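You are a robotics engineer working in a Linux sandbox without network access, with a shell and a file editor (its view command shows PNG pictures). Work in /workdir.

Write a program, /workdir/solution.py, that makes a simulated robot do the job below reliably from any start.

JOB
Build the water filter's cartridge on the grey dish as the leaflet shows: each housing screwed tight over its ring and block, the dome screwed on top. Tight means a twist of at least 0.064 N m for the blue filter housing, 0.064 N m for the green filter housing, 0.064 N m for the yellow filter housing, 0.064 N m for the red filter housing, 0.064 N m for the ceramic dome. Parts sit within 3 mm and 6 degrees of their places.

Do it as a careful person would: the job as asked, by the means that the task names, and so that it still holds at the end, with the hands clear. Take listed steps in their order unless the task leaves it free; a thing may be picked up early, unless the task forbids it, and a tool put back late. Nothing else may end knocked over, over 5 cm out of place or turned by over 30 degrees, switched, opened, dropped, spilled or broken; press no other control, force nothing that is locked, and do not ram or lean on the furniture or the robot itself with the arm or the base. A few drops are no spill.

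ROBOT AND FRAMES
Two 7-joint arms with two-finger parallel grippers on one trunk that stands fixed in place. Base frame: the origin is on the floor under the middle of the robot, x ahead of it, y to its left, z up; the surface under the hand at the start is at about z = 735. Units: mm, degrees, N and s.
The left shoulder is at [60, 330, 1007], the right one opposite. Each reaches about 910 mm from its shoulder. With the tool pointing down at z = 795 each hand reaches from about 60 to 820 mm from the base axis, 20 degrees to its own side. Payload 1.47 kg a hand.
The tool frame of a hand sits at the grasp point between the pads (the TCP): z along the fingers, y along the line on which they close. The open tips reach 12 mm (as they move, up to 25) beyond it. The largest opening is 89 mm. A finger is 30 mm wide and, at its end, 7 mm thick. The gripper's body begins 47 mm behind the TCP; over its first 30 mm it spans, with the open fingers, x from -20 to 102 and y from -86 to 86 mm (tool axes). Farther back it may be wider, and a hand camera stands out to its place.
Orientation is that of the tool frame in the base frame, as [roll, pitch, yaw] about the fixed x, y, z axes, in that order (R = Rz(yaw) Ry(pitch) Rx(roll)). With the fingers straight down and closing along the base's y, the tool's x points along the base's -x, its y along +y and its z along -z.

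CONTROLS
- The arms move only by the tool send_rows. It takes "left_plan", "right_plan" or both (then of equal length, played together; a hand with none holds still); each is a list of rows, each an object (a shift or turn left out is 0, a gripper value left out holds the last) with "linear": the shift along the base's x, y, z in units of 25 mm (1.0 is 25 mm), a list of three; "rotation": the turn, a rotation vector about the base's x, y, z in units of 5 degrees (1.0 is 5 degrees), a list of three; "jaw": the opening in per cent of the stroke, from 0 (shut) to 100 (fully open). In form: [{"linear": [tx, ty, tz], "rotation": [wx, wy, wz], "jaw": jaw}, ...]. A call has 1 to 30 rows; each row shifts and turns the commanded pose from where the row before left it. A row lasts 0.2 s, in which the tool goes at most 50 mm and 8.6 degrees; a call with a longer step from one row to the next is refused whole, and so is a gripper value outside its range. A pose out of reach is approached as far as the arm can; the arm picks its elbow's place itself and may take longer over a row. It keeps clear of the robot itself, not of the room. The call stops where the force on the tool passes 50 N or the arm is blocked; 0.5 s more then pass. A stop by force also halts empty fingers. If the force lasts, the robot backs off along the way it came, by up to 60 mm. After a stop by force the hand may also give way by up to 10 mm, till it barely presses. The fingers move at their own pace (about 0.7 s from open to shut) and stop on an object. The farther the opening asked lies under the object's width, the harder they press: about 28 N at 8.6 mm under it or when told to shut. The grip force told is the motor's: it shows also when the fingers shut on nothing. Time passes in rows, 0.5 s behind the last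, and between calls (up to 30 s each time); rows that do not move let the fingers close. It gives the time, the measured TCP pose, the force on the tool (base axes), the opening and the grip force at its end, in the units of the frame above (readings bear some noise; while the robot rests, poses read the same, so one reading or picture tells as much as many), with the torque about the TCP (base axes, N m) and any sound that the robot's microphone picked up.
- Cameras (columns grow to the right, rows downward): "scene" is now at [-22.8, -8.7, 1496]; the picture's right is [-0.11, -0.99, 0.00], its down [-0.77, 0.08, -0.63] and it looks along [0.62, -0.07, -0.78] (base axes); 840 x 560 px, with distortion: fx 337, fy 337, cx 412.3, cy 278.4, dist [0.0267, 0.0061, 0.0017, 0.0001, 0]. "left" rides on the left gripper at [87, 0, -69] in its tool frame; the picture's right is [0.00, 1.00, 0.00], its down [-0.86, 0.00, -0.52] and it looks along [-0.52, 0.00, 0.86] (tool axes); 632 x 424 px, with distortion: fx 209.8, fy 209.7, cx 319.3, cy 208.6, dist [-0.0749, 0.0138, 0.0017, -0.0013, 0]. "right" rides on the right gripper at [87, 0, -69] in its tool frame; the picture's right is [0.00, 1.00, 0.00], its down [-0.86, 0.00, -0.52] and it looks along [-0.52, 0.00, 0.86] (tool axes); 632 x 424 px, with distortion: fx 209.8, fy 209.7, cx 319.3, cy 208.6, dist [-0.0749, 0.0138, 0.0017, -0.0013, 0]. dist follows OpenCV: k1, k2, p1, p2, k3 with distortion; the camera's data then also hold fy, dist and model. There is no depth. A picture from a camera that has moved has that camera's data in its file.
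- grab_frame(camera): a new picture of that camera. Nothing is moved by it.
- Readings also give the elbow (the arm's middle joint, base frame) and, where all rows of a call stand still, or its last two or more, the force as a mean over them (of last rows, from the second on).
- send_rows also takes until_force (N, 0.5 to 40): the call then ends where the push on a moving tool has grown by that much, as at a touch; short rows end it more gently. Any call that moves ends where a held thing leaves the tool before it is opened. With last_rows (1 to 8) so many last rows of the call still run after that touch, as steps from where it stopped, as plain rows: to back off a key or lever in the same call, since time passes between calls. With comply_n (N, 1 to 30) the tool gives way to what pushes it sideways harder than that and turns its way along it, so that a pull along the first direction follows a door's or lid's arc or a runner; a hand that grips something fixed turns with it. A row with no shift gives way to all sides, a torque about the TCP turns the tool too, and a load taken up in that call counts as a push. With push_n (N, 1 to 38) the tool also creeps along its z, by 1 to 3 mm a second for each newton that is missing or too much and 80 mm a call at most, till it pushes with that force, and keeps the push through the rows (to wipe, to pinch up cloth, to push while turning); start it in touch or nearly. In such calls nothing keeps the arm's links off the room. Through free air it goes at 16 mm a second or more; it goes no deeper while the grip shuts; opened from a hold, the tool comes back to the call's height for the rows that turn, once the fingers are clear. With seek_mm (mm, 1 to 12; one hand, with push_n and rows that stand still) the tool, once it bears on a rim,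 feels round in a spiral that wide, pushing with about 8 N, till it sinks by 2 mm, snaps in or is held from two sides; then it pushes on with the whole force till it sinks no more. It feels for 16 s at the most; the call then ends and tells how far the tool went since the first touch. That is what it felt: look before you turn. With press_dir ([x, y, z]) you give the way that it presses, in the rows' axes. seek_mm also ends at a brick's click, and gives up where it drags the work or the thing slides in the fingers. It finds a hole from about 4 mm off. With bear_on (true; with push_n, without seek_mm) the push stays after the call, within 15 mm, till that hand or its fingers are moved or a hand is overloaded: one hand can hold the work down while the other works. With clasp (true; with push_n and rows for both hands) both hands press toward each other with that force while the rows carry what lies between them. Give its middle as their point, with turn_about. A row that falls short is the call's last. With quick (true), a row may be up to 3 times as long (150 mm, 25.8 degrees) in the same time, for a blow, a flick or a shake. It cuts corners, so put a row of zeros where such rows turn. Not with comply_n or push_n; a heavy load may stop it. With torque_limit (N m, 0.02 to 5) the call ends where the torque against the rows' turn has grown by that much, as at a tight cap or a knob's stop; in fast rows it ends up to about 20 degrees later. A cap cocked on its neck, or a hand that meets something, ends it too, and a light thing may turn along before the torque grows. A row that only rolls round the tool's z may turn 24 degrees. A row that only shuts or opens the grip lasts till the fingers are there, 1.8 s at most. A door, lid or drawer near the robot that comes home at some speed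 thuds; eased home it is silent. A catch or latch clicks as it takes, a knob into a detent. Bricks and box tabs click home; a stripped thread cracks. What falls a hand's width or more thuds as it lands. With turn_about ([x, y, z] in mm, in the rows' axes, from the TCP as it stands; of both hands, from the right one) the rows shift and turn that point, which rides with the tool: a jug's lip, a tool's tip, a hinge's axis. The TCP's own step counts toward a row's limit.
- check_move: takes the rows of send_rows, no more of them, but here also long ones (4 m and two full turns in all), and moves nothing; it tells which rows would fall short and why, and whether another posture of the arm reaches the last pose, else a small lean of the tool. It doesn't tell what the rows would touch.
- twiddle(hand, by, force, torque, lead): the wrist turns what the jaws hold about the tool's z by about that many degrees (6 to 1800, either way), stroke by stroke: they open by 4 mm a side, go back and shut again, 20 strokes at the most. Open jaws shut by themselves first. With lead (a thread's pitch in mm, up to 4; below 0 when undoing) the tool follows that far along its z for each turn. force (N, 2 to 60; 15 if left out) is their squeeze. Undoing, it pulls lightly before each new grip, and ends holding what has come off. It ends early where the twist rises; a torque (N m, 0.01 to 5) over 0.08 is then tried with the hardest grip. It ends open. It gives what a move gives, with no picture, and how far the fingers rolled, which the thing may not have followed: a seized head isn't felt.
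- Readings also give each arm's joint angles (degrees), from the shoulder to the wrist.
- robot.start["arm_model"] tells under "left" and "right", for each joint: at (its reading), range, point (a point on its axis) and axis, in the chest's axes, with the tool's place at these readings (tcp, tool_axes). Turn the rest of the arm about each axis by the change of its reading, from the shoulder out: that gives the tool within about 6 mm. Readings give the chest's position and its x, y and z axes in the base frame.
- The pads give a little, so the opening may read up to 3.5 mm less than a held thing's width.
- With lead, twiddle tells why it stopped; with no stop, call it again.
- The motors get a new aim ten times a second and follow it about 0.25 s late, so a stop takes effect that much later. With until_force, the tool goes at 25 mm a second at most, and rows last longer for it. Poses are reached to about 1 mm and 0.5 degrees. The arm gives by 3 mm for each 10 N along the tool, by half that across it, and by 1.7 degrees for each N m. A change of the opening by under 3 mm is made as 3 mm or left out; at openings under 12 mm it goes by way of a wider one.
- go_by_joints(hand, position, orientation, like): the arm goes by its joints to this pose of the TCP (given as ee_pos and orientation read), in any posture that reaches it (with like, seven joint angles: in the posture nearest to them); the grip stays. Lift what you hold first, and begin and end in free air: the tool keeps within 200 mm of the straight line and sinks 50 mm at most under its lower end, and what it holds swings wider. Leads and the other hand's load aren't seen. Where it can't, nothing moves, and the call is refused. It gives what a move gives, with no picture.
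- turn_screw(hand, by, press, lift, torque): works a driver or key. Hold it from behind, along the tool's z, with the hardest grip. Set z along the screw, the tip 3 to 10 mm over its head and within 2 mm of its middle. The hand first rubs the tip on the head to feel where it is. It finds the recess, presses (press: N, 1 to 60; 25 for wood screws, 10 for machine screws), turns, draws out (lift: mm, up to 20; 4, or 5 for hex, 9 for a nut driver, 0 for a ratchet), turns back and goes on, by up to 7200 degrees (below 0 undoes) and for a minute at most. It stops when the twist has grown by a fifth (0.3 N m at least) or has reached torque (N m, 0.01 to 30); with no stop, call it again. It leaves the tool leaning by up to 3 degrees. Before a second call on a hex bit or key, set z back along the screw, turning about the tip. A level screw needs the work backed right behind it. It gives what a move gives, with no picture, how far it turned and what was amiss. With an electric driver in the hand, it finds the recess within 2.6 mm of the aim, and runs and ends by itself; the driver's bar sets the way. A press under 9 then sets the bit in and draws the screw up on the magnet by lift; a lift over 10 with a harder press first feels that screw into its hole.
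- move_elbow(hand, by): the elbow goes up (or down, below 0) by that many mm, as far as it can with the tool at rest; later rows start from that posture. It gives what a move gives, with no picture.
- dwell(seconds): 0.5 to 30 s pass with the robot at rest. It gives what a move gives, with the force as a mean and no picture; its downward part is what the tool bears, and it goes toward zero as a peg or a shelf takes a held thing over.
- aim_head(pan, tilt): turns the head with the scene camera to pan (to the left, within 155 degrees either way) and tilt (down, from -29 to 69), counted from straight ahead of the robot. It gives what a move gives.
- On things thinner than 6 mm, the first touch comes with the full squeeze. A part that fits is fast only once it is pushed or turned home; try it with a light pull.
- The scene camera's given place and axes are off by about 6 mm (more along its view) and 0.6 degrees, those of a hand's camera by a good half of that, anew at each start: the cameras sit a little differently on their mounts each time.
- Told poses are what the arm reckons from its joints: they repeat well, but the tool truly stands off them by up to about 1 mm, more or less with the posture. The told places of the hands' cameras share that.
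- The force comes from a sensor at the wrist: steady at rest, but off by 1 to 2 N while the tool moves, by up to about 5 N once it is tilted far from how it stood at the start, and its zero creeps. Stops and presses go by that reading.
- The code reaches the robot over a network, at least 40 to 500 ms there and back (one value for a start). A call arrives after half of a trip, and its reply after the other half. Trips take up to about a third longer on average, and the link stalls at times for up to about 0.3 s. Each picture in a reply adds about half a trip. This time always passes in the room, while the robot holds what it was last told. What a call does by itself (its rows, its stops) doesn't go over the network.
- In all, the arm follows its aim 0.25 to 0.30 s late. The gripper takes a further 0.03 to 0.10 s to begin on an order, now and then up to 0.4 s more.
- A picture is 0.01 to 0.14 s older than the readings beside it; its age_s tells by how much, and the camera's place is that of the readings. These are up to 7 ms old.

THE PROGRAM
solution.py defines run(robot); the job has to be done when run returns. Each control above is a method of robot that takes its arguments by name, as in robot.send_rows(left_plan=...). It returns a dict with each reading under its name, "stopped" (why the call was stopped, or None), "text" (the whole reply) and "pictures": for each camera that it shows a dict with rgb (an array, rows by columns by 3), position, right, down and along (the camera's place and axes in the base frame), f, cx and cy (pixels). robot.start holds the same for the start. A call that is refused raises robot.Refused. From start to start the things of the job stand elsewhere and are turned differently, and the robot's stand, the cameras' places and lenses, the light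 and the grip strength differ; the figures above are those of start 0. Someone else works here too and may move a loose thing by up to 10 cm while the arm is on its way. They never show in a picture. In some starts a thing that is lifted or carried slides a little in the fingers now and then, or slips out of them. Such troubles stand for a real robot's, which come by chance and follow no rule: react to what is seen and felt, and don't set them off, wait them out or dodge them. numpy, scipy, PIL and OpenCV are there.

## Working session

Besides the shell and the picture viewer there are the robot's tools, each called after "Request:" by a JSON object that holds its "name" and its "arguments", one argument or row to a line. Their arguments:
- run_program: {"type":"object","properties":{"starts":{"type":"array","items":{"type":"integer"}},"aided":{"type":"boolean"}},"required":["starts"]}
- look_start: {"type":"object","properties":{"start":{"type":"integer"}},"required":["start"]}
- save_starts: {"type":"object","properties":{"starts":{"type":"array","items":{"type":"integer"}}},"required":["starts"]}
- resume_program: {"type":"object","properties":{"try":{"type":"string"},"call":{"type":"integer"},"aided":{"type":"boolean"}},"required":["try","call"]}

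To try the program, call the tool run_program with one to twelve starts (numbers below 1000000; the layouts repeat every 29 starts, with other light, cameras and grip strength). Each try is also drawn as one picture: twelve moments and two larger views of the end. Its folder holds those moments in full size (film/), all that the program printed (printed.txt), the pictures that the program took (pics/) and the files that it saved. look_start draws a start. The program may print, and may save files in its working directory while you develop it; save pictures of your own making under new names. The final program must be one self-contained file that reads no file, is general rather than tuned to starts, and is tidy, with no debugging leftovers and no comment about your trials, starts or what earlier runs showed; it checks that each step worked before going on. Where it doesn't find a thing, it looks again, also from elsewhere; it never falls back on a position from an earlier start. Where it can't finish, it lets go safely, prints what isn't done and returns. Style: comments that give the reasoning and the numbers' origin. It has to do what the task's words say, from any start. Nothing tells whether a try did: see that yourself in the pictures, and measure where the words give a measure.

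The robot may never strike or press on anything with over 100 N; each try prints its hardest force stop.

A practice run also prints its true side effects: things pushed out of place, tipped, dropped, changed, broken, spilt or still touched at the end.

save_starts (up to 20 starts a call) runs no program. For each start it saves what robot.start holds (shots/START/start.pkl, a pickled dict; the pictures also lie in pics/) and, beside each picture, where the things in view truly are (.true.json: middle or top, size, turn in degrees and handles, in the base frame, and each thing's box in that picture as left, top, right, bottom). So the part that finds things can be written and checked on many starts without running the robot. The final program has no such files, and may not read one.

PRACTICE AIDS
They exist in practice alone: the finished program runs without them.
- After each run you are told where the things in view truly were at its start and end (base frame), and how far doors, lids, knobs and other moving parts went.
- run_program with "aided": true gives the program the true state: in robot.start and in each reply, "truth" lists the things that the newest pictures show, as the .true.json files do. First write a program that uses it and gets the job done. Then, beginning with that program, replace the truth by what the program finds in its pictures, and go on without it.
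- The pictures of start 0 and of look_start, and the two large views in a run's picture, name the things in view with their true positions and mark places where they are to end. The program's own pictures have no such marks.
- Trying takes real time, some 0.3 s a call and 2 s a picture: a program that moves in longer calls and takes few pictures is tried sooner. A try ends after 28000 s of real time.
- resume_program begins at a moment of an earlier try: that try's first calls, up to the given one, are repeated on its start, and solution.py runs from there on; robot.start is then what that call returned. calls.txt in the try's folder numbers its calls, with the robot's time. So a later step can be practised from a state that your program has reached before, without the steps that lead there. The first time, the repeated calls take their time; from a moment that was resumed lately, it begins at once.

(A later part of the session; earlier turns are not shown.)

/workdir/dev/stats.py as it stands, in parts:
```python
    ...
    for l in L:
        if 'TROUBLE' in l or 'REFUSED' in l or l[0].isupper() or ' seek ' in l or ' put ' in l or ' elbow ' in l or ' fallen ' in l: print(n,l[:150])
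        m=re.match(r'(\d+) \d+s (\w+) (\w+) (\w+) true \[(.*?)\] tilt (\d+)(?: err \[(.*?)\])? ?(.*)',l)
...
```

Request:
{"name": "run_program", "arguments": {
  "starts": [203,204,205,208,209,210,211,212,213,214,216,218],
  "aided": true
}}

```text
start 203: the program ran to its end; ended at 1137 s after 647 calls; force stops 0; side effects: none; picture: runs/038_start203/film.png
truly, at the start (base frame, mm): filter dish middle [521.0, 17.0, 749.0], turned -179.0 degrees; blue sealing ring middle [729.0, -255.0, 751.0], turned -90.0 degrees; mineral stone block middle [516.0, -167.0, 747.0], turned -7.0 degrees; green sealing ring middle [729.0, -80.0, 751.0], turned -90.0 degrees; coral sand block middle [818.0, -388.0, 747.0], turned -86.0 degrees; yellow sealing ring middle [729.0, -340.0, 751.0], turned -90.0 degrees; carbon block middle [696.0, -426.0, 747.0], turned -15.0 degrees; red sealing ring middle [729.0, -165.0, 751.0], turned -90.0 degrees; resin block middle [463.0, -297.0, 747.0], turned -24.0 degrees; blue filter housing middle [681.0, 52.0, 754.0], turned 41.0 degrees; green filter housing middle [689.0, 158.0, 754.0], turned 2.0 degrees; yellow filter housing middle [661.0, 296.0, 754.0], turned -82.0 degrees; red filter housing middle [509.0, 223.0, 754.0], turned -100.0 degrees; ceramic dome middle [604.0, -197.0, 756.0], turned -65.0 degrees; wooden drainer middle [729.0, -210.0, 742.0], turned -90.0 degrees; leaflet middle [896.0, 5.0, 868.0], turned -90.0 degrees
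truly, at the end (base frame, mm): filter dish middle [521.0, 17.0, 749.0], turned -180.0 degrees; blue sealing ring middle [521.0, 16.0, 753.0], turned -81.0 degrees; mineral stone block middle [521.0, 16.0, 763.0], turned 9.0 degrees; green sealing ring middle [521.0, 17.0, 785.0], turned -99.0 degrees; coral sand block middle [522.0, 16.0, 795.0], turned -9.0 degrees; yellow sealing ring middle [521.0, 17.0, 816.0], turned -92.0 degrees; carbon block middle [521.0, 18.0, 826.0], turned 31.0 degrees; red sealing ring middle [521.0, 17.0, 847.0], turned -105.0 degrees; resin block middle [521.0, 16.0, 857.0], turned 13.0 degrees; blue filter housing middle [521.0, 17.0, 775.0], turned 26.0 degrees; green filter housing middle [521.0, 17.0, 806.0], turned -12.0 degrees; yellow filter housing middle [521.0, 17.0, 838.0], turned -117.0 degrees; red filter housing middle [521.0, 17.0, 869.0], turned -124.0 degrees; ceramic dome middle [521.0, 17.0, 897.0], turned -38.0 degrees
The cartridge is built.

start 204: the program ran to its end; ended at 1163 s after 639 calls; force stops 0; side effects: none; picture: runs/038_start204/film.png
truly, at the start (base frame, mm): filter dish middle [586.0, 53.0, 749.0], turned -91.0 degrees; blue sealing ring middle [737.0, -197.0, 751.0], turned -89.0 degrees; mineral stone block middle [421.0, 126.0, 747.0], turned -88.0 degrees; green sealing ring middle [734.0, -22.0, 751.0], turned -89.0 degrees; coral sand block middle [553.0, -143.0, 747.0], turned -171.0 degrees; yellow sealing ring middle [739.0, -282.0, 751.0], turned -89.0 degrees; carbon block middle [413.0, -105.0, 747.0], turned -74.0 degrees; red sealing ring middle [735.0, -107.0, 751.0], turned -89.0 degrees; resin block middle [647.0, -221.0, 747.0], turned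 -109.0 degrees; blue filter housing middle [610.0, 310.0, 754.0], turned -117.0 degrees; green filter housing middle [496.0, 273.0, 754.0], turned -76.0 degrees; yellow filter housing middle [551.0, 185.0, 754.0], turned 86.0 degrees; red filter housing middle [519.0, 360.0, 754.0], turned 133.0 degrees; ceramic dome middle [617.0, 184.0, 756.0], turned 94.0 degrees; wooden drainer middle [736.0, -152.0, 742.0], turned -89.0 degrees
truly, at the end (base frame, mm): filter dish middle [586.0, 54.0, 749.0], turned -91.0 degrees; blue sealing ring middle [586.0, 54.0, 753.0], turned -64.0 degrees; mineral stone block middle [586.0, 53.0, 763.0], turned -102.0 degrees; green sealing ring middle [587.0, 54.0, 785.0], turned -81.0 degrees; yellow sealing ring middle [587.0, 54.0, 816.0], turned -29.0 degrees; red sealing ring middle [586.0, 54.0, 847.0], turned -98.0 degrees; blue filter housing middle [586.0, 54.0, 775.0], turned -148.0 degrees; green filter housing middle [586.0, 54.0, 806.0], turned -94.0 degrees; yellow filter housing middle [586.0, 54.0, 838.0], turned 78.0 degrees; red filter housing middle [586.0, 54.0, 869.0], turned 99.0 degrees; ceramic dome middle [586.0, 54.0, 897.0], turned 76.0 degrees
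The cartridge is built.

start 205: the program ran to its end; ended at 1136 s after 648 calls; force stops 0; side effects: none; picture: runs/038_start205/film.png
truly, at the start (base frame, mm): filter dish middle [583.0, 1.0, 749.0], turned -99.0 degrees; blue sealing ring middle [740.0, -216.0, 751.0], turned -91.0 degrees; mineral stone block middle [601.0, -312.0, 747.0], turned -172.0 degrees; green sealing ring middle [743.0, -41.0, 751.0], turned -91.0 degrees; coral sand block middle [475.0, -380.0, 747.0], turned -164.0 degrees; yellow sealing ring middle [738.0, -300.0, 751.0], turned -91.0 degrees; carbon block middle [393.0, -249.0, 747.0], turned 135.0 degrees; red sealing ring middle [742.0, -126.0, 751.0], turned -91.0 degrees; resin block middle [511.0, -155.0, 747.0], turned -49.0 degrees; blue filter housing middle [417.0, 38.0, 754.0], turned 87.0 degrees; green filter housing middle [446.0, 303.0, 754.0], turned -91.0 degrees; yellow filter housing middle [598.0, 271.0, 754.0], turned -146.0 degrees; red filter housing middle [708.0, 114.0, 754.0], turned -9.0 degrees; ceramic dome middle [611.0, -159.0, 756.0], turned 165.0 degrees; wooden drainer middle [741.0, -171.0, 742.0], turned -91.0 degrees
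truly, at the end (base frame, mm): filter dish middle [583.0, 2.0, 749.0], turned -100.0 degrees; blue sealing ring middle [582.0, 2.0, 753.0], turned -69.0 degrees; mineral stone block middle [583.0, 2.0, 763.0], turned -140.0 degrees; green sealing ring middle [582.0, 1.0, 785.0], turned -92.0 degrees; yellow sealing ring middle [583.0, 2.0, 816.0], turned -24.0 degrees; red sealing ring middle [583.0, 2.0, 847.0], turned -93.0 degrees; blue filter housing middle [583.0, 2.0, 775.0], turned 68.0 degrees; green filter housing middle [583.0, 2.0, 806.0], turned -123.0 degrees; yellow filter housing middle [583.0, 2.0, 838.0], turned -168.0 degrees; red filter housing middle [583.0, 2.0, 869.0], turned -22.0 degrees; ceramic dome middle [583.0, 2.0, 897.0], turned 177.0 degrees
The cartridge is built.

start 208: the program ran to its end; ended at 1062 s after 657 calls; force stops 0; side effects: none; picture: runs/038_start208/film.png
truly, at the start (base frame, mm): filter dish middle [415.0, 168.0, 749.0], turned -32.0 degrees; blue sealing ring middle [702.0, -191.0, 751.0], turned -88.0 degrees; mineral stone block middle [565.0, -256.0, 747.0], turned -59.0 degrees; green sealing ring middle [696.0, -16.0, 751.0], turned -88.0 degrees; coral sand block middle [512.0, 2.0, 747.0], turned -152.0 degrees; yellow sealing ring middle [704.0, -276.0, 751.0], turned -88.0 degrees; carbon block middle [766.0, -404.0, 747.0], turned -46.0 degrees; red sealing ring middle [699.0, -101.0, 751.0], turned -88.0 degrees; resin block middle [377.0, -183.0, 747.0], turned -36.0 degrees; blue filter housing middle [430.0, 357.0, 754.0], turned -80.0 degrees; green filter housing middle [648.0, 208.0, 754.0], turned -167.0 degrees; yellow filter housing middle [809.0, 298.0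, 754.0], turned 172.0 degrees; red filter housing middle [694.0, 320.0, 754.0], turned 109.0 degrees; ceramic dome middle [557.0, 143.0, 756.0], turned -87.0 degrees
truly, at the end (base frame, mm): filter dish middle [414.0, 167.0, 749.0], turned -33.0 degrees; blue sealing ring middle [414.0, 167.0, 753.0], turned -56.0 degrees; mineral stone block middle [415.0, 168.0, 763.0], turned -16.0 degrees; green sealing ring middle [414.0, 167.0, 785.0], turned -69.0 degrees; coral sand block middle [414.0, 167.0, 795.0], turned -137.0 degrees; yellow sealing ring middle [415.0, 167.0, 816.0], turned -2.0 degrees; carbon block middle [415.0, 168.0, 826.0], turned 19.0 degrees; red sealing ring middle [415.0, 167.0, 847.0], turned -72.0 degrees; resin block middle [415.0, 168.0, 857.0], turned -1.0 degrees; blue filter housing middle [414.0, 167.0, 775.0], turned -120.0 degrees; green filter housing middle [414.0, 167.0, 806.0], turned 178.0 degrees; yellow filter housing middle [414.0, 167.0, 838.0], turned 97.0 degrees; red filter housing middle [414.0, 167.0, 869.0], turned 84.0 degrees; ceramic dome middle [414.0, 167.0, 897.0], turned -92.0 degrees
The cartridge is built.

start 209: the program ran to its end; ended at 1179 s after 647 calls; force stops 0; side effects: none; picture: runs/038_start209/film.png
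truly, at the start (base frame, mm): filter dish middle [634.0, 80.0, 749.0], turned -90.0 degrees; blue sealing ring middle [768.0, -218.0, 751.0], turned -88.0 degrees; mineral stone block middle [455.0, -27.0, 747.0], turned 27.0 degrees; green sealing ring middle [761.0, -43.0, 751.0], turned -88.0 degrees; coral sand block middle [520.0, -200.0, 747.0], turned -28.0 degrees; yellow sealing ring middle [771.0, -303.0, 751.0], turned -88.0 degrees; carbon block middle [611.0, -270.0, 747.0], turned 28.0 degrees; red sealing ring middle [765.0, -128.0, 751.0], turned -88.0 degrees; resin block middle [556.0, -64.0, 747.0], turned -87.0 degrees; blue filter housing middle [459.0, 73.0, 754.0], turned 109.0 degrees; green filter housing middle [777.0, 86.0, 754.0], turned -107.0 degrees; yellow filter housing middle [500.0, 443.0, 754.0], turned 154.0 degrees; red filter housing middle [610.0, 310.0, 754.0], turned 173.0 degrees; ceramic dome middle [645.0, -97.0, 756.0], turned 41.0 degrees; wooden drainer middle [766.0, -173.0, 742.0], turned -88.0 degrees
truly, at the end (base frame, mm): filter dish middle [634.0, 81.0, 749.0], turned -90.0 degrees; blue sealing ring middle [634.0, 80.0, 753.0], turned -62.0 degrees; green sealing ring middle [634.0, 80.0, 785.0], turned -70.0 degrees; coral sand block middle [634.0, 81.0, 795.0], turned -2.0 degrees; yellow sealing ring middle [634.0, 80.0, 816.0], turned -48.0 degrees; red sealing ring middle [634.0, 80.0, 847.0], turned -58.0 degrees; blue filter housing middle [634.0, 81.0, 775.0], turned 115.0 degrees; green filter housing middle [634.0, 81.0, 806.0], turned -111.0 degrees; yellow filter housing middle [634.0, 81.0, 838.0], turned 120.0 degrees; red filter housing middle [634.0, 81.0, 869.0], turned 146.0 degrees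; ceramic dome middle [634.0, 81.0, 897.0], turned 56.0 degrees
The cartridge is built.

start 210: the program ran to its end; ended at 1264 s after 661 calls; force stops 0; side effects: none; picture: runs/038_start210/film.png
truly, at the start (base frame, mm): filter dish middle [570.0, 24.0, 749.0], turned -91.0 degrees; blue sealing ring middle [729.0, -160.0, 751.0], turned -92.0 degrees; mineral stone block middle [610.0, -177.0, 747.0], turned -157.0 degrees; green sealing ring middle [736.0, 15.0, 751.0], turned -92.0 degrees; coral sand block middle [484.0, -138.0, 747.0], turned 157.0 degrees; yellow sealing ring middle [726.0, -245.0, 751.0], turned -92.0 degrees; carbon block middle [789.0, -399.0, 747.0], turned -123.0 degrees; red sealing ring middle [732.0, -70.0, 751.0], turned -92.0 degrees; resin block middle [639.0, -93.0, 747.0], turned -22.0 degrees; blue filter housing middle [713.0, 297.0, 754.0], turned -58.0 degrees; green filter housing middle [554.0, 165.0, 754.0], turned -67.0 degrees; yellow filter housing middle [583.0, 428.0, 754.0], turned -2.0 degrees; red filter housing middle [624.0, 318.0, 754.0], turned 78.0 degrees; ceramic dome middle [712.0, 160.0, 756.0], turned -48.0 degrees; wooden drainer middle [731.0, -115.0, 742.0], turned -92.0 degrees
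truly, at the end (base frame, mm): filter dish middle [569.0, 25.0, 749.0], turned -91.0 degrees; blue sealing ring middle [569.0, 24.0, 753.0], turned -79.0 degrees; mineral stone block middle [569.0, 25.0, 763.0], turned -142.0 degrees; green sealing ring middle [569.0, 24.0, 785.0], turned -88.0 degrees; coral sand block middle [569.0, 24.0, 795.0], turned 171.0 degrees; yellow sealing ring middle [569.0, 25.0, 816.0], turned -101.0 degrees; carbon block middle [568.0, 25.0, 826.0], turned -68.0 degrees; red sealing ring middle [569.0, 25.0, 847.0], turned -90.0 degrees; resin block middle [569.0, 25.0, 857.0], turned -7.0 degrees; blue filter housing middle [569.0, 25.0, 775.0], turned -90.0 degrees; green filter housing middle [569.0, 25.0, 806.0], turned -79.0 degrees; yellow filter housing middle [569.0, 25.0, 838.0], turned -44.0 degrees; red filter housing middle [569.0, 25.0, 869.0], turned 48.0 degrees; ceramic dome middle [569.0, 25.0, 897.0], turned -70.0 degrees
carbon block: the right arm was stopped: the held thing left the tool
The cartridge is built.

start 211: the program ran to its end; ended at 1184 s after 675 calls; force stops 0; side effects: none; picture: runs/038_start211/film.png
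truly, at the start (base frame, mm): filter dish middle [435.0, -233.0, 749.0], turned 70.0 degrees; blue sealing ring middle [729.0, -305.0, 751.0], turned -90.0 degrees; mineral stone block middle [645.0, -331.0, 747.0], turned 43.0 degrees; green sealing ring middle [729.0, -130.0, 751.0], turned -90.0 degrees; coral sand block middle [572.0, -436.0, 747.0], turned -26.0 degrees; yellow sealing ring middle [729.0, -390.0, 751.0], turned -90.0 degrees; carbon block middle [625.0, -211.0, 747.0], turned -142.0 degrees; red sealing ring middle [729.0, -215.0, 751.0], turned -90.0 degrees; resin block middle [664.0, 66.0, 747.0], turned -122.0 degrees; blue filter housing middle [628.0, 321.0, 754.0], turned -11.0 degrees; green filter housing middle [495.0, -51.0, 754.0], turned -142.0 degrees; yellow filter housing middle [644.0, 137.0, 754.0], turned -152.0 degrees; red filter housing middle [485.0, 129.0, 754.0], turned 145.0 degrees; ceramic dome middle [626.0, -53.0, 756.0], turned 75.0 degrees
truly, at the end (base frame, mm): filter dish middle [435.0, -233.0, 749.0], turned 70.0 degrees; blue sealing ring middle [436.0, -233.0, 753.0], turned -143.0 degrees; mineral stone block middle [435.0, -234.0, 763.0], turned 57.0 degrees; green sealing ring middle [435.0, -234.0, 785.0], turned -137.0 degrees; coral sand block middle [435.0, -234.0, 795.0], turned 1.0 degrees; yellow sealing ring middle [435.0, -234.0, 816.0], turned -132.0 degrees; carbon block middle [435.0, -234.0, 826.0], turned -137.0 degrees; red sealing ring middle [435.0, -233.0, 847.0], turned -92.0 degrees; resin block middle [435.0, -234.0, 857.0], turned -158.0 degrees; blue filter housing middle [435.0, -233.0, 775.0], turned -68.0 degrees; green filter housing middle [435.0, -233.0, 806.0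], turned -159.0 degrees; yellow filter housing middle [435.0, -233.0, 838.0], turned 172.0 degrees; red filter housing middle [435.0, -233.0, 869.0], turned 112.0 degrees; ceramic dome middle [435.0, -233.0, 897.0], turned 60.0 degrees
red sealing ring: the right arm was stopped: the held thing left the tool
The cartridge is built.

start 212: the program ran to its end; ended at 1077 s after 664 calls; force stops 0; side effects: none; picture: runs/038_start212/film.png
truly, at the start (base frame, mm): filter dish middle [680.0, 132.0, 749.0], turned -178.0 degrees; blue sealing ring middle [767.0, -184.0, 751.0], turned -92.0 degrees; mineral stone block middle [535.0, -252.0, 747.0], turned 37.0 degrees; green sealing ring middle [773.0, -9.0, 751.0], turned -92.0 degrees; coral sand block middle [398.0, -61.0, 747.0], turned -95.0 degrees; yellow sealing ring middle [765.0, -269.0, 751.0], turned -92.0 degrees; carbon block middle [480.0, -13.0, 747.0], turned -100.0 degrees; red sealing ring middle [770.0, -94.0, 751.0], turned -92.0 degrees; resin block middle [776.0, -375.0, 747.0], turned 66.0 degrees; blue filter housing middle [554.0, 218.0, 754.0], turned -98.0 degrees; green filter housing middle [591.0, -12.0, 754.0], turned 94.0 degrees; yellow filter housing middle [570.0, 331.0, 754.0], turned -75.0 degrees; red filter housing middle [681.0, 319.0, 754.0], turned 123.0 degrees; ceramic dome middle [680.0, -130.0, 756.0], turned -9.0 degrees
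truly, at the end (base frame, mm): filter dish middle [604.0, 96.0, 749.0], turned 179.0 degrees; blue sealing ring middle [603.0, 96.0, 753.0], turned -67.0 degrees; mineral stone block middle [603.0, 97.0, 763.0], turned 64.0 degrees; green sealing ring middle [604.0, 96.0, 785.0], turned -70.0 degrees; yellow sealing ring middle [604.0, 96.0, 816.0], turned -47.0 degrees; red sealing ring middle [604.0, 96.0, 847.0], turned -66.0 degrees; blue filter housing middle [604.0, 96.0, 775.0], turned -112.0 degrees; green filter housing middle [604.0, 96.0, 806.0], turned 100.0 degrees; yellow filter housing middle [604.0, 96.0, 838.0], turned -99.0 degrees; red filter housing middle [604.0, 96.0, 869.0], turned 100.0 degrees; ceramic dome middle [604.0, 96.0, 897.0], turned 8.0 degrees
The cartridge is built.

start 213: the program ran to its end; ended at 1106 s after 695 calls; force stops 0; side effects: none; picture: runs/038_start213/film.png
truly, at the start (base frame, mm): filter dish middle [590.0, -47.0, 749.0], turned -90.0 degrees; blue sealing ring middle [729.0, -255.0, 751.0], turned -90.0 degrees; mineral stone block middle [574.0, -321.0, 747.0], turned -120.0 degrees; green sealing ring middle [729.0, -80.0, 751.0], turned -90.0 degrees; coral sand block middle [431.0, -102.0, 747.0], turned 91.0 degrees; yellow sealing ring middle [729.0, -340.0, 751.0], turned -90.0 degrees; carbon block middle [809.0, -425.0, 747.0], turned -168.0 degrees; red sealing ring middle [729.0, -165.0, 751.0], turned -90.0 degrees; resin block middle [611.0, -216.0, 747.0], turned 81.0 degrees; blue filter housing middle [703.0, 171.0, 754.0], turned 170.0 degrees; green filter housing middle [457.0, 20.0, 754.0], turned 173.0 degrees; yellow filter housing middle [587.0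, 261.0, 754.0], turned 122.0 degrees; red filter housing middle [548.0, 107.0, 754.0], turned 38.0 degrees; ceramic dome middle [710.0, 34.0, 756.0], turned 155.0 degrees; wooden drainer middle [729.0, -210.0, 742.0], turned -90.0 degrees; leaflet middle [878.0, -7.0, 868.0], turned -89.0 degrees
truly, at the end (base frame, mm): filter dish middle [590.0, -47.0, 749.0], turned -90.0 degrees; blue sealing ring middle [590.0, -47.0, 753.0], turned -81.0 degrees; mineral stone block middle [589.0, -47.0, 763.0], turned -92.0 degrees; green sealing ring middle [590.0, -47.0, 785.0], turned -97.0 degrees; coral sand block middle [590.0, -47.0, 795.0], turned 106.0 degrees; yellow sealing ring middle [590.0, -47.0, 816.0], turned -106.0 degrees; red sealing ring middle [590.0, -47.0, 847.0], turned -113.0 degrees; blue filter housing middle [590.0, -47.0, 775.0], turned 145.0 degrees; green filter housing middle [590.0, -47.0, 806.0], turned 178.0 degrees; yellow filter housing middle [590.0, -47.0, 838.0], turned 97.0 degrees; red filter housing middle [590.0, -47.0, 869.0], turned 22.0 degrees; ceramic dome middle [590.0, -47.0, 897.0], turned 139.0 degrees
The cartridge is built.

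start 214: the program ran to its end; ended at 1048 s after 643 calls; force stops 0; side effects: none; picture: runs/038_start214/film.png
truly, at the start (base frame, mm): filter dish middle [583.0, -38.0, 749.0], turned -94.0 degrees; blue sealing ring middle [719.0, -284.0, 751.0], turned -89.0 degrees; mineral stone block middle [528.0, -336.0, 747.0], turned -3.0 degrees; green sealing ring middle [715.0, -109.0, 751.0], turned -89.0 degrees; coral sand block middle [566.0, -439.0, 747.0], turned 88.0 degrees; yellow sealing ring middle [720.0, -369.0, 751.0], turned -89.0 degrees; carbon block middle [570.0, -211.0, 747.0], turned 33.0 degrees; red sealing ring middle [717.0, -194.0, 751.0], turned -89.0 degrees; resin block middle [409.0, -163.0, 747.0], turned -23.0 degrees; blue filter housing middle [442.0, 59.0, 754.0], turned -108.0 degrees; green filter housing middle [506.0, 369.0, 754.0], turned 15.0 degrees; yellow filter housing middle [511.0, 182.0, 754.0], turned 123.0 degrees; red filter housing middle [626.0, 221.0, 754.0], turned 165.0 degrees; ceramic dome middle [706.0, -10.0, 756.0], turned 68.0 degrees; wooden drainer middle [718.0, -239.0, 742.0], turned -89.0 degrees
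truly, at the end (base frame, mm): filter dish middle [583.0, -37.0, 749.0], turned -94.0 degrees; blue sealing ring middle [583.0, -36.0, 753.0], turned -91.0 degrees; mineral stone block middle [582.0, -37.0, 763.0], turned 25.0 degrees; green sealing ring middle [583.0, -37.0, 785.0], turned -97.0 degrees; coral sand block middle [583.0, -36.0, 795.0], turned 127.0 degrees; yellow sealing ring middle [583.0, -37.0, 816.0], turned -103.0 degrees; carbon block middle [582.0, -37.0, 826.0], turned 52.0 degrees; red sealing ring middle [583.0, -36.0, 847.0], turned -107.0 degrees; resin block middle [583.0, -36.0, 857.0], turned -7.0 degrees; blue filter housing middle [583.0, -37.0, 775.0], turned -104.0 degrees; green filter housing middle [583.0, -37.0, 806.0], turned -31.0 degrees; yellow filter housing middle [583.0, -37.0, 838.0], turned 108.0 degrees; red filter housing middle [583.0, -37.0, 869.0], turned 140.0 degrees; ceramic dome middle [583.0, -37.0, 897.0], turned 63.0 degrees
The cartridge is built.

start 216: the program ran to its end; ended at 1288 s after 686 calls; force stops 0; side effects: none; picture: runs/038_start216/film.png
truly, at the start (base frame, mm): filter dish middle [498.0, -269.0, 749.0], turned -85.0 degrees; blue sealing ring middle [732.0, -309.0, 751.0], turned -92.0 degrees; mineral stone block middle [575.0, -3.0, 747.0], turned 24.0 degrees; green sealing ring middle [738.0, -134.0, 751.0], turned -92.0 degrees; coral sand block middle [511.0, -77.0, 747.0], turned -11.0 degrees; yellow sealing ring middle [730.0, -394.0, 751.0], turned -92.0 degrees; carbon block middle [587.0, -144.0, 747.0], turned 98.0 degrees; red sealing ring middle [735.0, -219.0, 751.0], turned -92.0 degrees; resin block middle [384.0, -68.0, 747.0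], turned -153.0 degrees; blue filter housing middle [691.0, 26.0, 754.0], turned 86.0 degrees; green filter housing middle [608.0, 187.0, 754.0], turned -134.0 degrees; yellow filter housing middle [529.0, 396.0, 754.0], turned 166.0 degrees; red filter housing middle [613.0, 70.0, 754.0], turned -75.0 degrees; ceramic dome middle [636.0, -86.0, 756.0], turned 95.0 degrees; wooden drainer middle [734.0, -264.0, 742.0], turned -92.0 degrees
truly, at the end (base frame, mm): filter dish middle [498.0, -268.0, 749.0], turned -85.0 degrees; blue sealing ring middle [498.0, -268.0, 753.0], turned -136.0 degrees; mineral stone block middle [498.0, -268.0, 763.0], turned -12.0 degrees; green sealing ring middle [499.0, -268.0, 785.0], turned -151.0 degrees; coral sand block middle [498.0, -268.0, 795.0], turned -33.0 degrees; yellow sealing ring middle [499.0, -268.0, 816.0], turned -29.0 degrees; carbon block middle [498.0, -267.0, 826.0], turned 86.0 degrees; red sealing ring middle [499.0, -268.0, 847.0], turned -132.0 degrees; resin block middle [499.0, -268.0, 857.0], turned 176.0 degrees; blue filter housing middle [498.0, -268.0, 775.0], turned 65.0 degrees; green filter housing middle [498.0, -268.0, 806.0], turned -178.0 degrees; yellow filter housing middle [498.0, -268.0, 838.0], turned 92.0 degrees; red filter housing middle [498.0, -268.0, 869.0], turned -107.0 degrees; ceramic dome middle [498.0, -268.0, 897.0], turned 83.0 degrees
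mineral stone block: the fingers met something on the way down
red sealing ring: the right arm was stopped: the held thing left the tool
The cartridge is built.

start 218: the program ran to its end; ended at 1120 s after 643 calls; force stops 0; side effects: none; picture: runs/038_start218/film.png
truly, at the start (base frame, mm): filter dish middle [455.0, 41.0, 749.0], turned 113.0 degrees; blue sealing ring middle [729.0, -305.0, 751.0], turned -90.0 degrees; mineral stone block middle [583.0, -232.0, 747.0], turned -42.0 degrees; green sealing ring middle [729.0, -130.0, 751.0], turned -90.0 degrees; coral sand block middle [462.0, -330.0, 747.0], turned 121.0 degrees; yellow sealing ring middle [729.0, -390.0, 751.0], turned -90.0 degrees; carbon block middle [507.0, -125.0, 747.0], turned 99.0 degrees; red sealing ring middle [729.0, -215.0, 751.0], turned -90.0 degrees; resin block middle [624.0, -142.0, 747.0], turned 115.0 degrees; blue filter housing middle [709.0, 175.0, 754.0], turned 108.0 degrees; green filter housing middle [709.0, 35.0, 754.0], turned -104.0 degrees; yellow filter housing middle [527.0, 220.0, 754.0], turned -87.0 degrees; red filter housing middle [579.0, 297.0, 754.0], turned 78.0 degrees; ceramic dome middle [596.0, -383.0, 756.0], turned -162.0 degrees; wooden drainer middle [729.0, -260.0, 742.0], turned -90.0 degrees
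truly, at the end (base frame, mm): filter dish middle [454.0, 41.0, 749.0], turned 113.0 degrees; blue sealing ring middle [454.0, 40.0, 753.0], turned -84.0 degrees; mineral stone block middle [455.0, 41.0, 763.0], turned -10.0 degrees; green sealing ring middle [455.0, 41.0, 785.0], turned -87.0 degrees; coral sand block middle [454.0, 41.0, 795.0], turned 165.0 degrees; yellow sealing ring middle [454.0, 42.0, 816.0], turned 2.0 degrees; carbon block middle [453.0, 41.0, 826.0], turned 122.0 degrees; red sealing ring middle [454.0, 40.0, 847.0], turned -94.0 degrees; resin block middle [454.0, 41.0, 857.0], turned 138.0 degrees; blue filter housing middle [454.0, 41.0, 775.0], turned 81.0 degrees; green filter housing middle [454.0, 41.0, 806.0], turned -61.0 degrees; yellow filter housing middle [454.0, 41.0, 838.0], turned -113.0 degrees; red filter housing middle [454.0, 41.0, 869.0], turned 42.0 degrees; ceramic dome middle [454.0, 41.0, 897.0], turned -109.0 degrees
The cartridge is built.
```

```bash
cd /workdir; sed -i "s/ or ' elbow ' in l//" dev/stats.py; python3 dev/stats.py 037 038
```

```text
207 116 219s seek mineral block true [544, -34, 751] tilt 0 err [-1.0 -0.3 0.3] [-1.2 -1.3 0.3] [0.6 -0.7 -0.3]
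210 375 708s TROUBLE carbon block true [794, -401, 735] tilt 0 the right arm was stopped: the held thing left the tool
210 391 728s fallen carbon block true [794, -401, 735] tilt 0 0.75 [789.8 -401.4 735.0] [0.9 -1.2 1.5] 0.44
210 615 1169s seek ceramic dome true [567, 26, 879] tilt 1 err [2.9 0.6 4.5] [-2.0 -1.5 7.1] [2.4 -2.5 -0.4]
211 459 809s TROUBLE red ring true [728, -246, 749] tilt 0 the right arm was stopped: the held thing left the tool
211 478 833s fallen red ring true [728, -246, 749] tilt 0 0.70 [706.6 -213.9 735.0] [-1.0 -1.3 1.2] 1.71
216 106 217s TROUBLE mineral block true [534, 41, 735] tilt 0 the fingers met something on the way down
216 122 240s fallen mineral block true [534, 41, 735] tilt 0 0.36 [578.0 -3.0 735.0] [0.03 0.57 -0.25] 2.70
216 479 907s TROUBLE red ring true [728, -218, 749] tilt 0 the right arm was stopped: the held thing left the tool
216 498 935s fallen red ring true [728, -218, 749] tilt 0 0.67 [704.6 -224.8 735.0] [0.1 -0.2 1.8] 0.24
cal dish err           n26 min 0.18(209:37) med 0.78 max 1.30(205:60)
cal dish sup           n26 min 0.77(207:57) med 0.82 max 0.84(209:37)
clasp fz dome          n26 min -0.60(214:616) med 0.50 max 3.00(218:622)
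clasp fz housing       n104 min -0.70(214:566) med 0.40 max 3.60(216:606)
clasp fz ring          n104 min -0.70(210:238) med 0.00 max 2.00(213:101)
clasp w dome           n26 min -1.00(216:659) med -0.30 max 0.10(213:676)
clasp w housing        n104 min -1.30(208:163) med -0.30 max 0.10(216:191)
clasp w ring           n104 min -1.30(205:239) med -0.40 max 0.20(216:249)
close block err        n52 min 0.21(209:498) med 0.85 max 1.99(207:107)
close dome err         n13 min 0.17(208:603) med 0.71 max 1.58(207:583)
close housing err      n54 min 0.07(211:392) med 0.70 max 1.68(205:526)
close ring err         n52 min 0.06(209:191) med 0.81 max 1.84(211:320)
close score carbon     n13 min 0.78(203:365) med 0.83 max 0.89(213:356)
close score coral      n13 min 0.74(204:237) med 0.77 max 0.82(209:237)
close score dome       n13 min 0.29(213:641) med 0.50 max 0.63(214:589)
close score housing    n54 min 0.33(205:136) med 0.56 max 0.69(216:153)
close score mineral    n13 min 0.35(208:105) med 0.41 max 0.46(213:107)
close score resin      n13 min 0.76(205:500) med 0.82 max 0.84(212:514)
close score ring       n52 min 0.47(213:192) med 0.72 max 0.77(214:65)
close sup block        n52 min 0.44(209:105) med 0.64 max 0.77(213:356)
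close sup dome         n13 min 0.54(210:603) med 0.65 max 0.68(218:586)
close sup housing      n54 min 0.51(216:285) med 0.64 max 0.73(207:522)
close sup ring         n52 min 0.71(208:467) med 0.80 max 0.85(204:326)
held block err         n52 min 0.06(209:504) med 0.71 max 1.64(210:399)
held block sup         n52 min 0.40(205:116) med 0.54 max 0.67(209:367)
held dome err          n13 min 0.10(216:639) med 0.81 max 3.37(210:609)
held dome sup          n13 min 0.35(210:609) med 0.54 max 0.66(209:593)
held housing err       n52 min 0.19(218:267) med 0.67 max 1.84(205:278)
held housing sup       n52 min 0.47(216:159) med 0.56 max 0.68(207:528)
held ring err          n52 min 0.10(204:74) med 0.85 max 2.40(207:456)
held ring sup          n52 min 0.64(212:345) med 0.72 max 0.75(214:72)
over block err         n52 min 0.16(212:126) med 0.85 max 1.50(207:114)
over dome err          n13 min 0.07(209:597) med 0.67 max 2.73(210:613)
over housing err       n52 min 0.14(203:402) med 0.81 max 1.81(207:267)
over ring err          n52 min 0.05(214:335) med 0.66 max 2.19(211:490)
seen carbon            n13 min 0.56(205:60) med 0.81 max 0.89(214:57)
seen coral             n13 min 0.45(212:66) med 0.66 max 0.77(214:57)
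seen dome              n13 min 0.47(207:57) med 0.59 max 0.66(203:57)
seen housing           n52 min 0.46(207:57) med 0.62 max 0.75(211:51)
seen mineral           n13 min 0.27(214:57) med 0.41 max 0.46(212:66)
seen resin             n13 min 0.20(208:57) med 0.77 max 0.86(213:57)
seen ring              n52 min 0.72(204:60) med 0.76 max 0.84(209:54)
stack dish err         n338 min 0.03(218:543) med 0.71 max 2.02(208:209)
stack dish sup         n338 min 0.56(216:159) med 0.76 max 0.84(216:262)
tilt at top block      n52 min 0.00(203:128) med 0.00 max 0.00(218:522)
tilt at top dome       n26 min 0.00(203:608) med 0.00 max 0.00(218:639)
tilt at top housing    n104 min 0.00(203:156) med 0.00 max 0.00(218:581)
tilt at top ring       n52 min 0.00(203:219) med 0.00 max 0.00(218:81)
top block              n52 min -0.88(208:393) med 0.02 max 0.90(207:517)
top dome               n13 min 2.44(214:610) med 2.84 max 3.24(213:659)
top dome tight         n13 min -0.46(208:656) med -0.16 max 0.34(204:638)
top housing            n52 min 2.21(214:548) med 2.88 max 3.56(207:278)
top housing tight      n52 min -0.72(214:451) med -0.04 max 0.66(207:188)
top ring               n52 min -1.20(208:491) med 0.09 max 1.12(209:83)
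turned                 n65 min 358.81(211:177) med 360.86 max 374.07(208:186)
twist                  n65 min 0.16(203:317) med 0.27 max 0.65(210:469)
```

```bash
cd /workdir && ls -la . src dev && wc -l src/*.py && cat dev/build.py
```

```text
.:
total 116
drwxr-xr-x  8 agent agent  4096 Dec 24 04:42 .
drwxr-xr-x 22 root  root   4096 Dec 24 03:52 ..
drwxr-xr-x  4 agent agent  4096 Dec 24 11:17 dev
drwxr-xr-x  2 agent agent  4096 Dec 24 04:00 pics
drwxr-xr-x 89 agent agent  4096 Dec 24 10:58 runs
drwxr-xr-x 51 agent agent  4096 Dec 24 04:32 shots
-rw-r--r--  1 agent agent 80033 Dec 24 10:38 solution.py
drwxr-xr-x  2 agent agent  4096 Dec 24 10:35 src
drwxr-xr-x  3 agent agent  4096 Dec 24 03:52 start0
-rw-r--r--  1 agent agent  1041 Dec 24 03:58 tab.py

dev:
total 256
drwxr-xr-x 4 agent agent  4096 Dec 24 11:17 .
drwxr-xr-x 8 agent agent  4096 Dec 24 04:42 ..
-rw-r--r-- 1 agent agent  4746 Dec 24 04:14 base.py
-rw-r--r-- 1 agent agent   339 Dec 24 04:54 build.py
-rw-r--r-- 1 agent agent  1827 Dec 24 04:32 col.py
-rw-r--r-- 1 agent agent  1475 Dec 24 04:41 crops.py
-rw-r--r-- 1 agent agent  1103 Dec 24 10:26 d1.py
-rw-r--r-- 1 agent agent   726 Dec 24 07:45 d2.py
-rw-r--r-- 1 agent agent   752 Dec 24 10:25 d3.py
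-rw-r--r-- 1 agent agent  1619 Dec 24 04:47 data.py
-rw-r--r-- 1 agent agent  1154 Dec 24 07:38 drops.py
-rw-r--r-- 1 agent agent 11640 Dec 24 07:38 drops_idx.pkl
-rw-r--r-- 1 agent agent   889 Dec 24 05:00 fits.py
-rw-r--r-- 1 agent agent  4648 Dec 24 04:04 geo.py
-rw-r--r-- 1 agent agent   989 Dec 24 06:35 k1.py
-rwxr-xr-x 1 agent agent   182 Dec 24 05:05 lg.sh
-rw-r--r-- 1 agent agent   460 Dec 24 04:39 m2.py
-rw-r--r-- 1 agent agent   196 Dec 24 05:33 mkexp.py
-rw-r--r-- 1 agent agent   681 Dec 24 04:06 mont.py
-rw-r--r-- 1 agent agent  2052 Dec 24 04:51 mounts.pkl
-rwxr-xr-x 1 agent agent   302 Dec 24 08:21 rec.sh
-rw-r--r-- 1 agent agent   970 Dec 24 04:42 s1.py
-rw-r--r-- 1 agent agent   522 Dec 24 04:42 s2.py
-rw-r--r-- 1 agent agent   628 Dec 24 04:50 s3.py
-rw-r--r-- 1 agent agent  2358 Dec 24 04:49 s4.py
-rw-r--r-- 1 agent agent  1416 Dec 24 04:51 s5.py
-rw-r--r-- 1 agent agent   943 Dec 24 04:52 s6.py
-rw-r--r-- 1 agent agent   404 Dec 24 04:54 s7.py
-rw-r--r-- 1 agent agent  1437 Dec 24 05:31 s8.py
-rw-r--r-- 1 agent agent   754 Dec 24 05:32 slides.py
-rw-r--r-- 1 agent agent 62150 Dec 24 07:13 solution_v2.py
drwxr-xr-x 2 agent agent  4096 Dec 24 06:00 src_v1
drwxr-xr-x 2 agent agent  4096 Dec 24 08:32 src_v2
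-rw-r--r-- 1 agent agent   893 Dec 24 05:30 st.py
-rw-r--r-- 1 agent agent  1755 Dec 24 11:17 stats.py
-rw-r--r-- 1 agent agent   281 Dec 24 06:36 sub.py
-rw-r--r-- 1 agent agent   506 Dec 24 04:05 t1.py
-rwxr-xr-x 1 agent agent   299 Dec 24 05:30 tr.sh
-rw-r--r-- 1 agent agent  1176 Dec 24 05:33 x1.py
-rw-r--r-- 1 agent agent  1473 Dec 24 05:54 x2.py
-rw-r--r-- 1 agent agent   792 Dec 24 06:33 x3.py
-rw-r--r-- 1 agent agent  2534 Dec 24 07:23 x4.py
-rw-r--r-- 1 agent agent    11 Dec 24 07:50 x5.py
-rw-r--r-- 1 agent agent   325 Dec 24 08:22 x6.py
-rw-r--r-- 1 agent agent   544 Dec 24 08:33 x7.py

src:
total 100
drwxr-xr-x 2 agent agent  4096 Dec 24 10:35 .
drwxr-xr-x 8 agent agent  4096 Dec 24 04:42 ..
-rw-r--r-- 1 agent agent  6904 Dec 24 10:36 a_parts.py
-rw-r--r-- 1 agent agent 12178 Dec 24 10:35 b_view.py
-rw-r--r-- 1 agent agent  9590 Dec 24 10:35 c_fit.py
-rw-r--r-- 1 agent agent 11265 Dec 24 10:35 d_arm.py
-rw-r--r-- 1 agent agent  3273 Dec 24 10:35 e_grip.py
-rw-r--r-- 1 agent agent 11922 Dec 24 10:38 f_bench.py
-rw-r--r-- 1 agent agent 20660 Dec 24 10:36 g_job.py
-rw-r--r-- 1 agent agent  4241 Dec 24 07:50 z_dev.py
  161 src/a_parts.py
  235 src/b_view.py
  163 src/c_fit.py
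  222 src/d_arm.py
   73 src/e_grip.py
  226 src/f_bench.py
  421 src/g_job.py
   63 src/z_dev.py
 1564 total
import glob,sys
final=len(sys.argv)>1
s=''.join(open(f).read() for f in sorted(glob.glob('/workdir/src/[a-y]_*.py' if final else '/workdir/src/[a-z]_*.py')))
if final: s=''.join(l for l in s.splitlines(True) if '#DEV' not in l)
compile(s,'solution.py','exec'); open('/workdir/solution.py','w').write(s); print(len(s.splitlines()),'lines')
```

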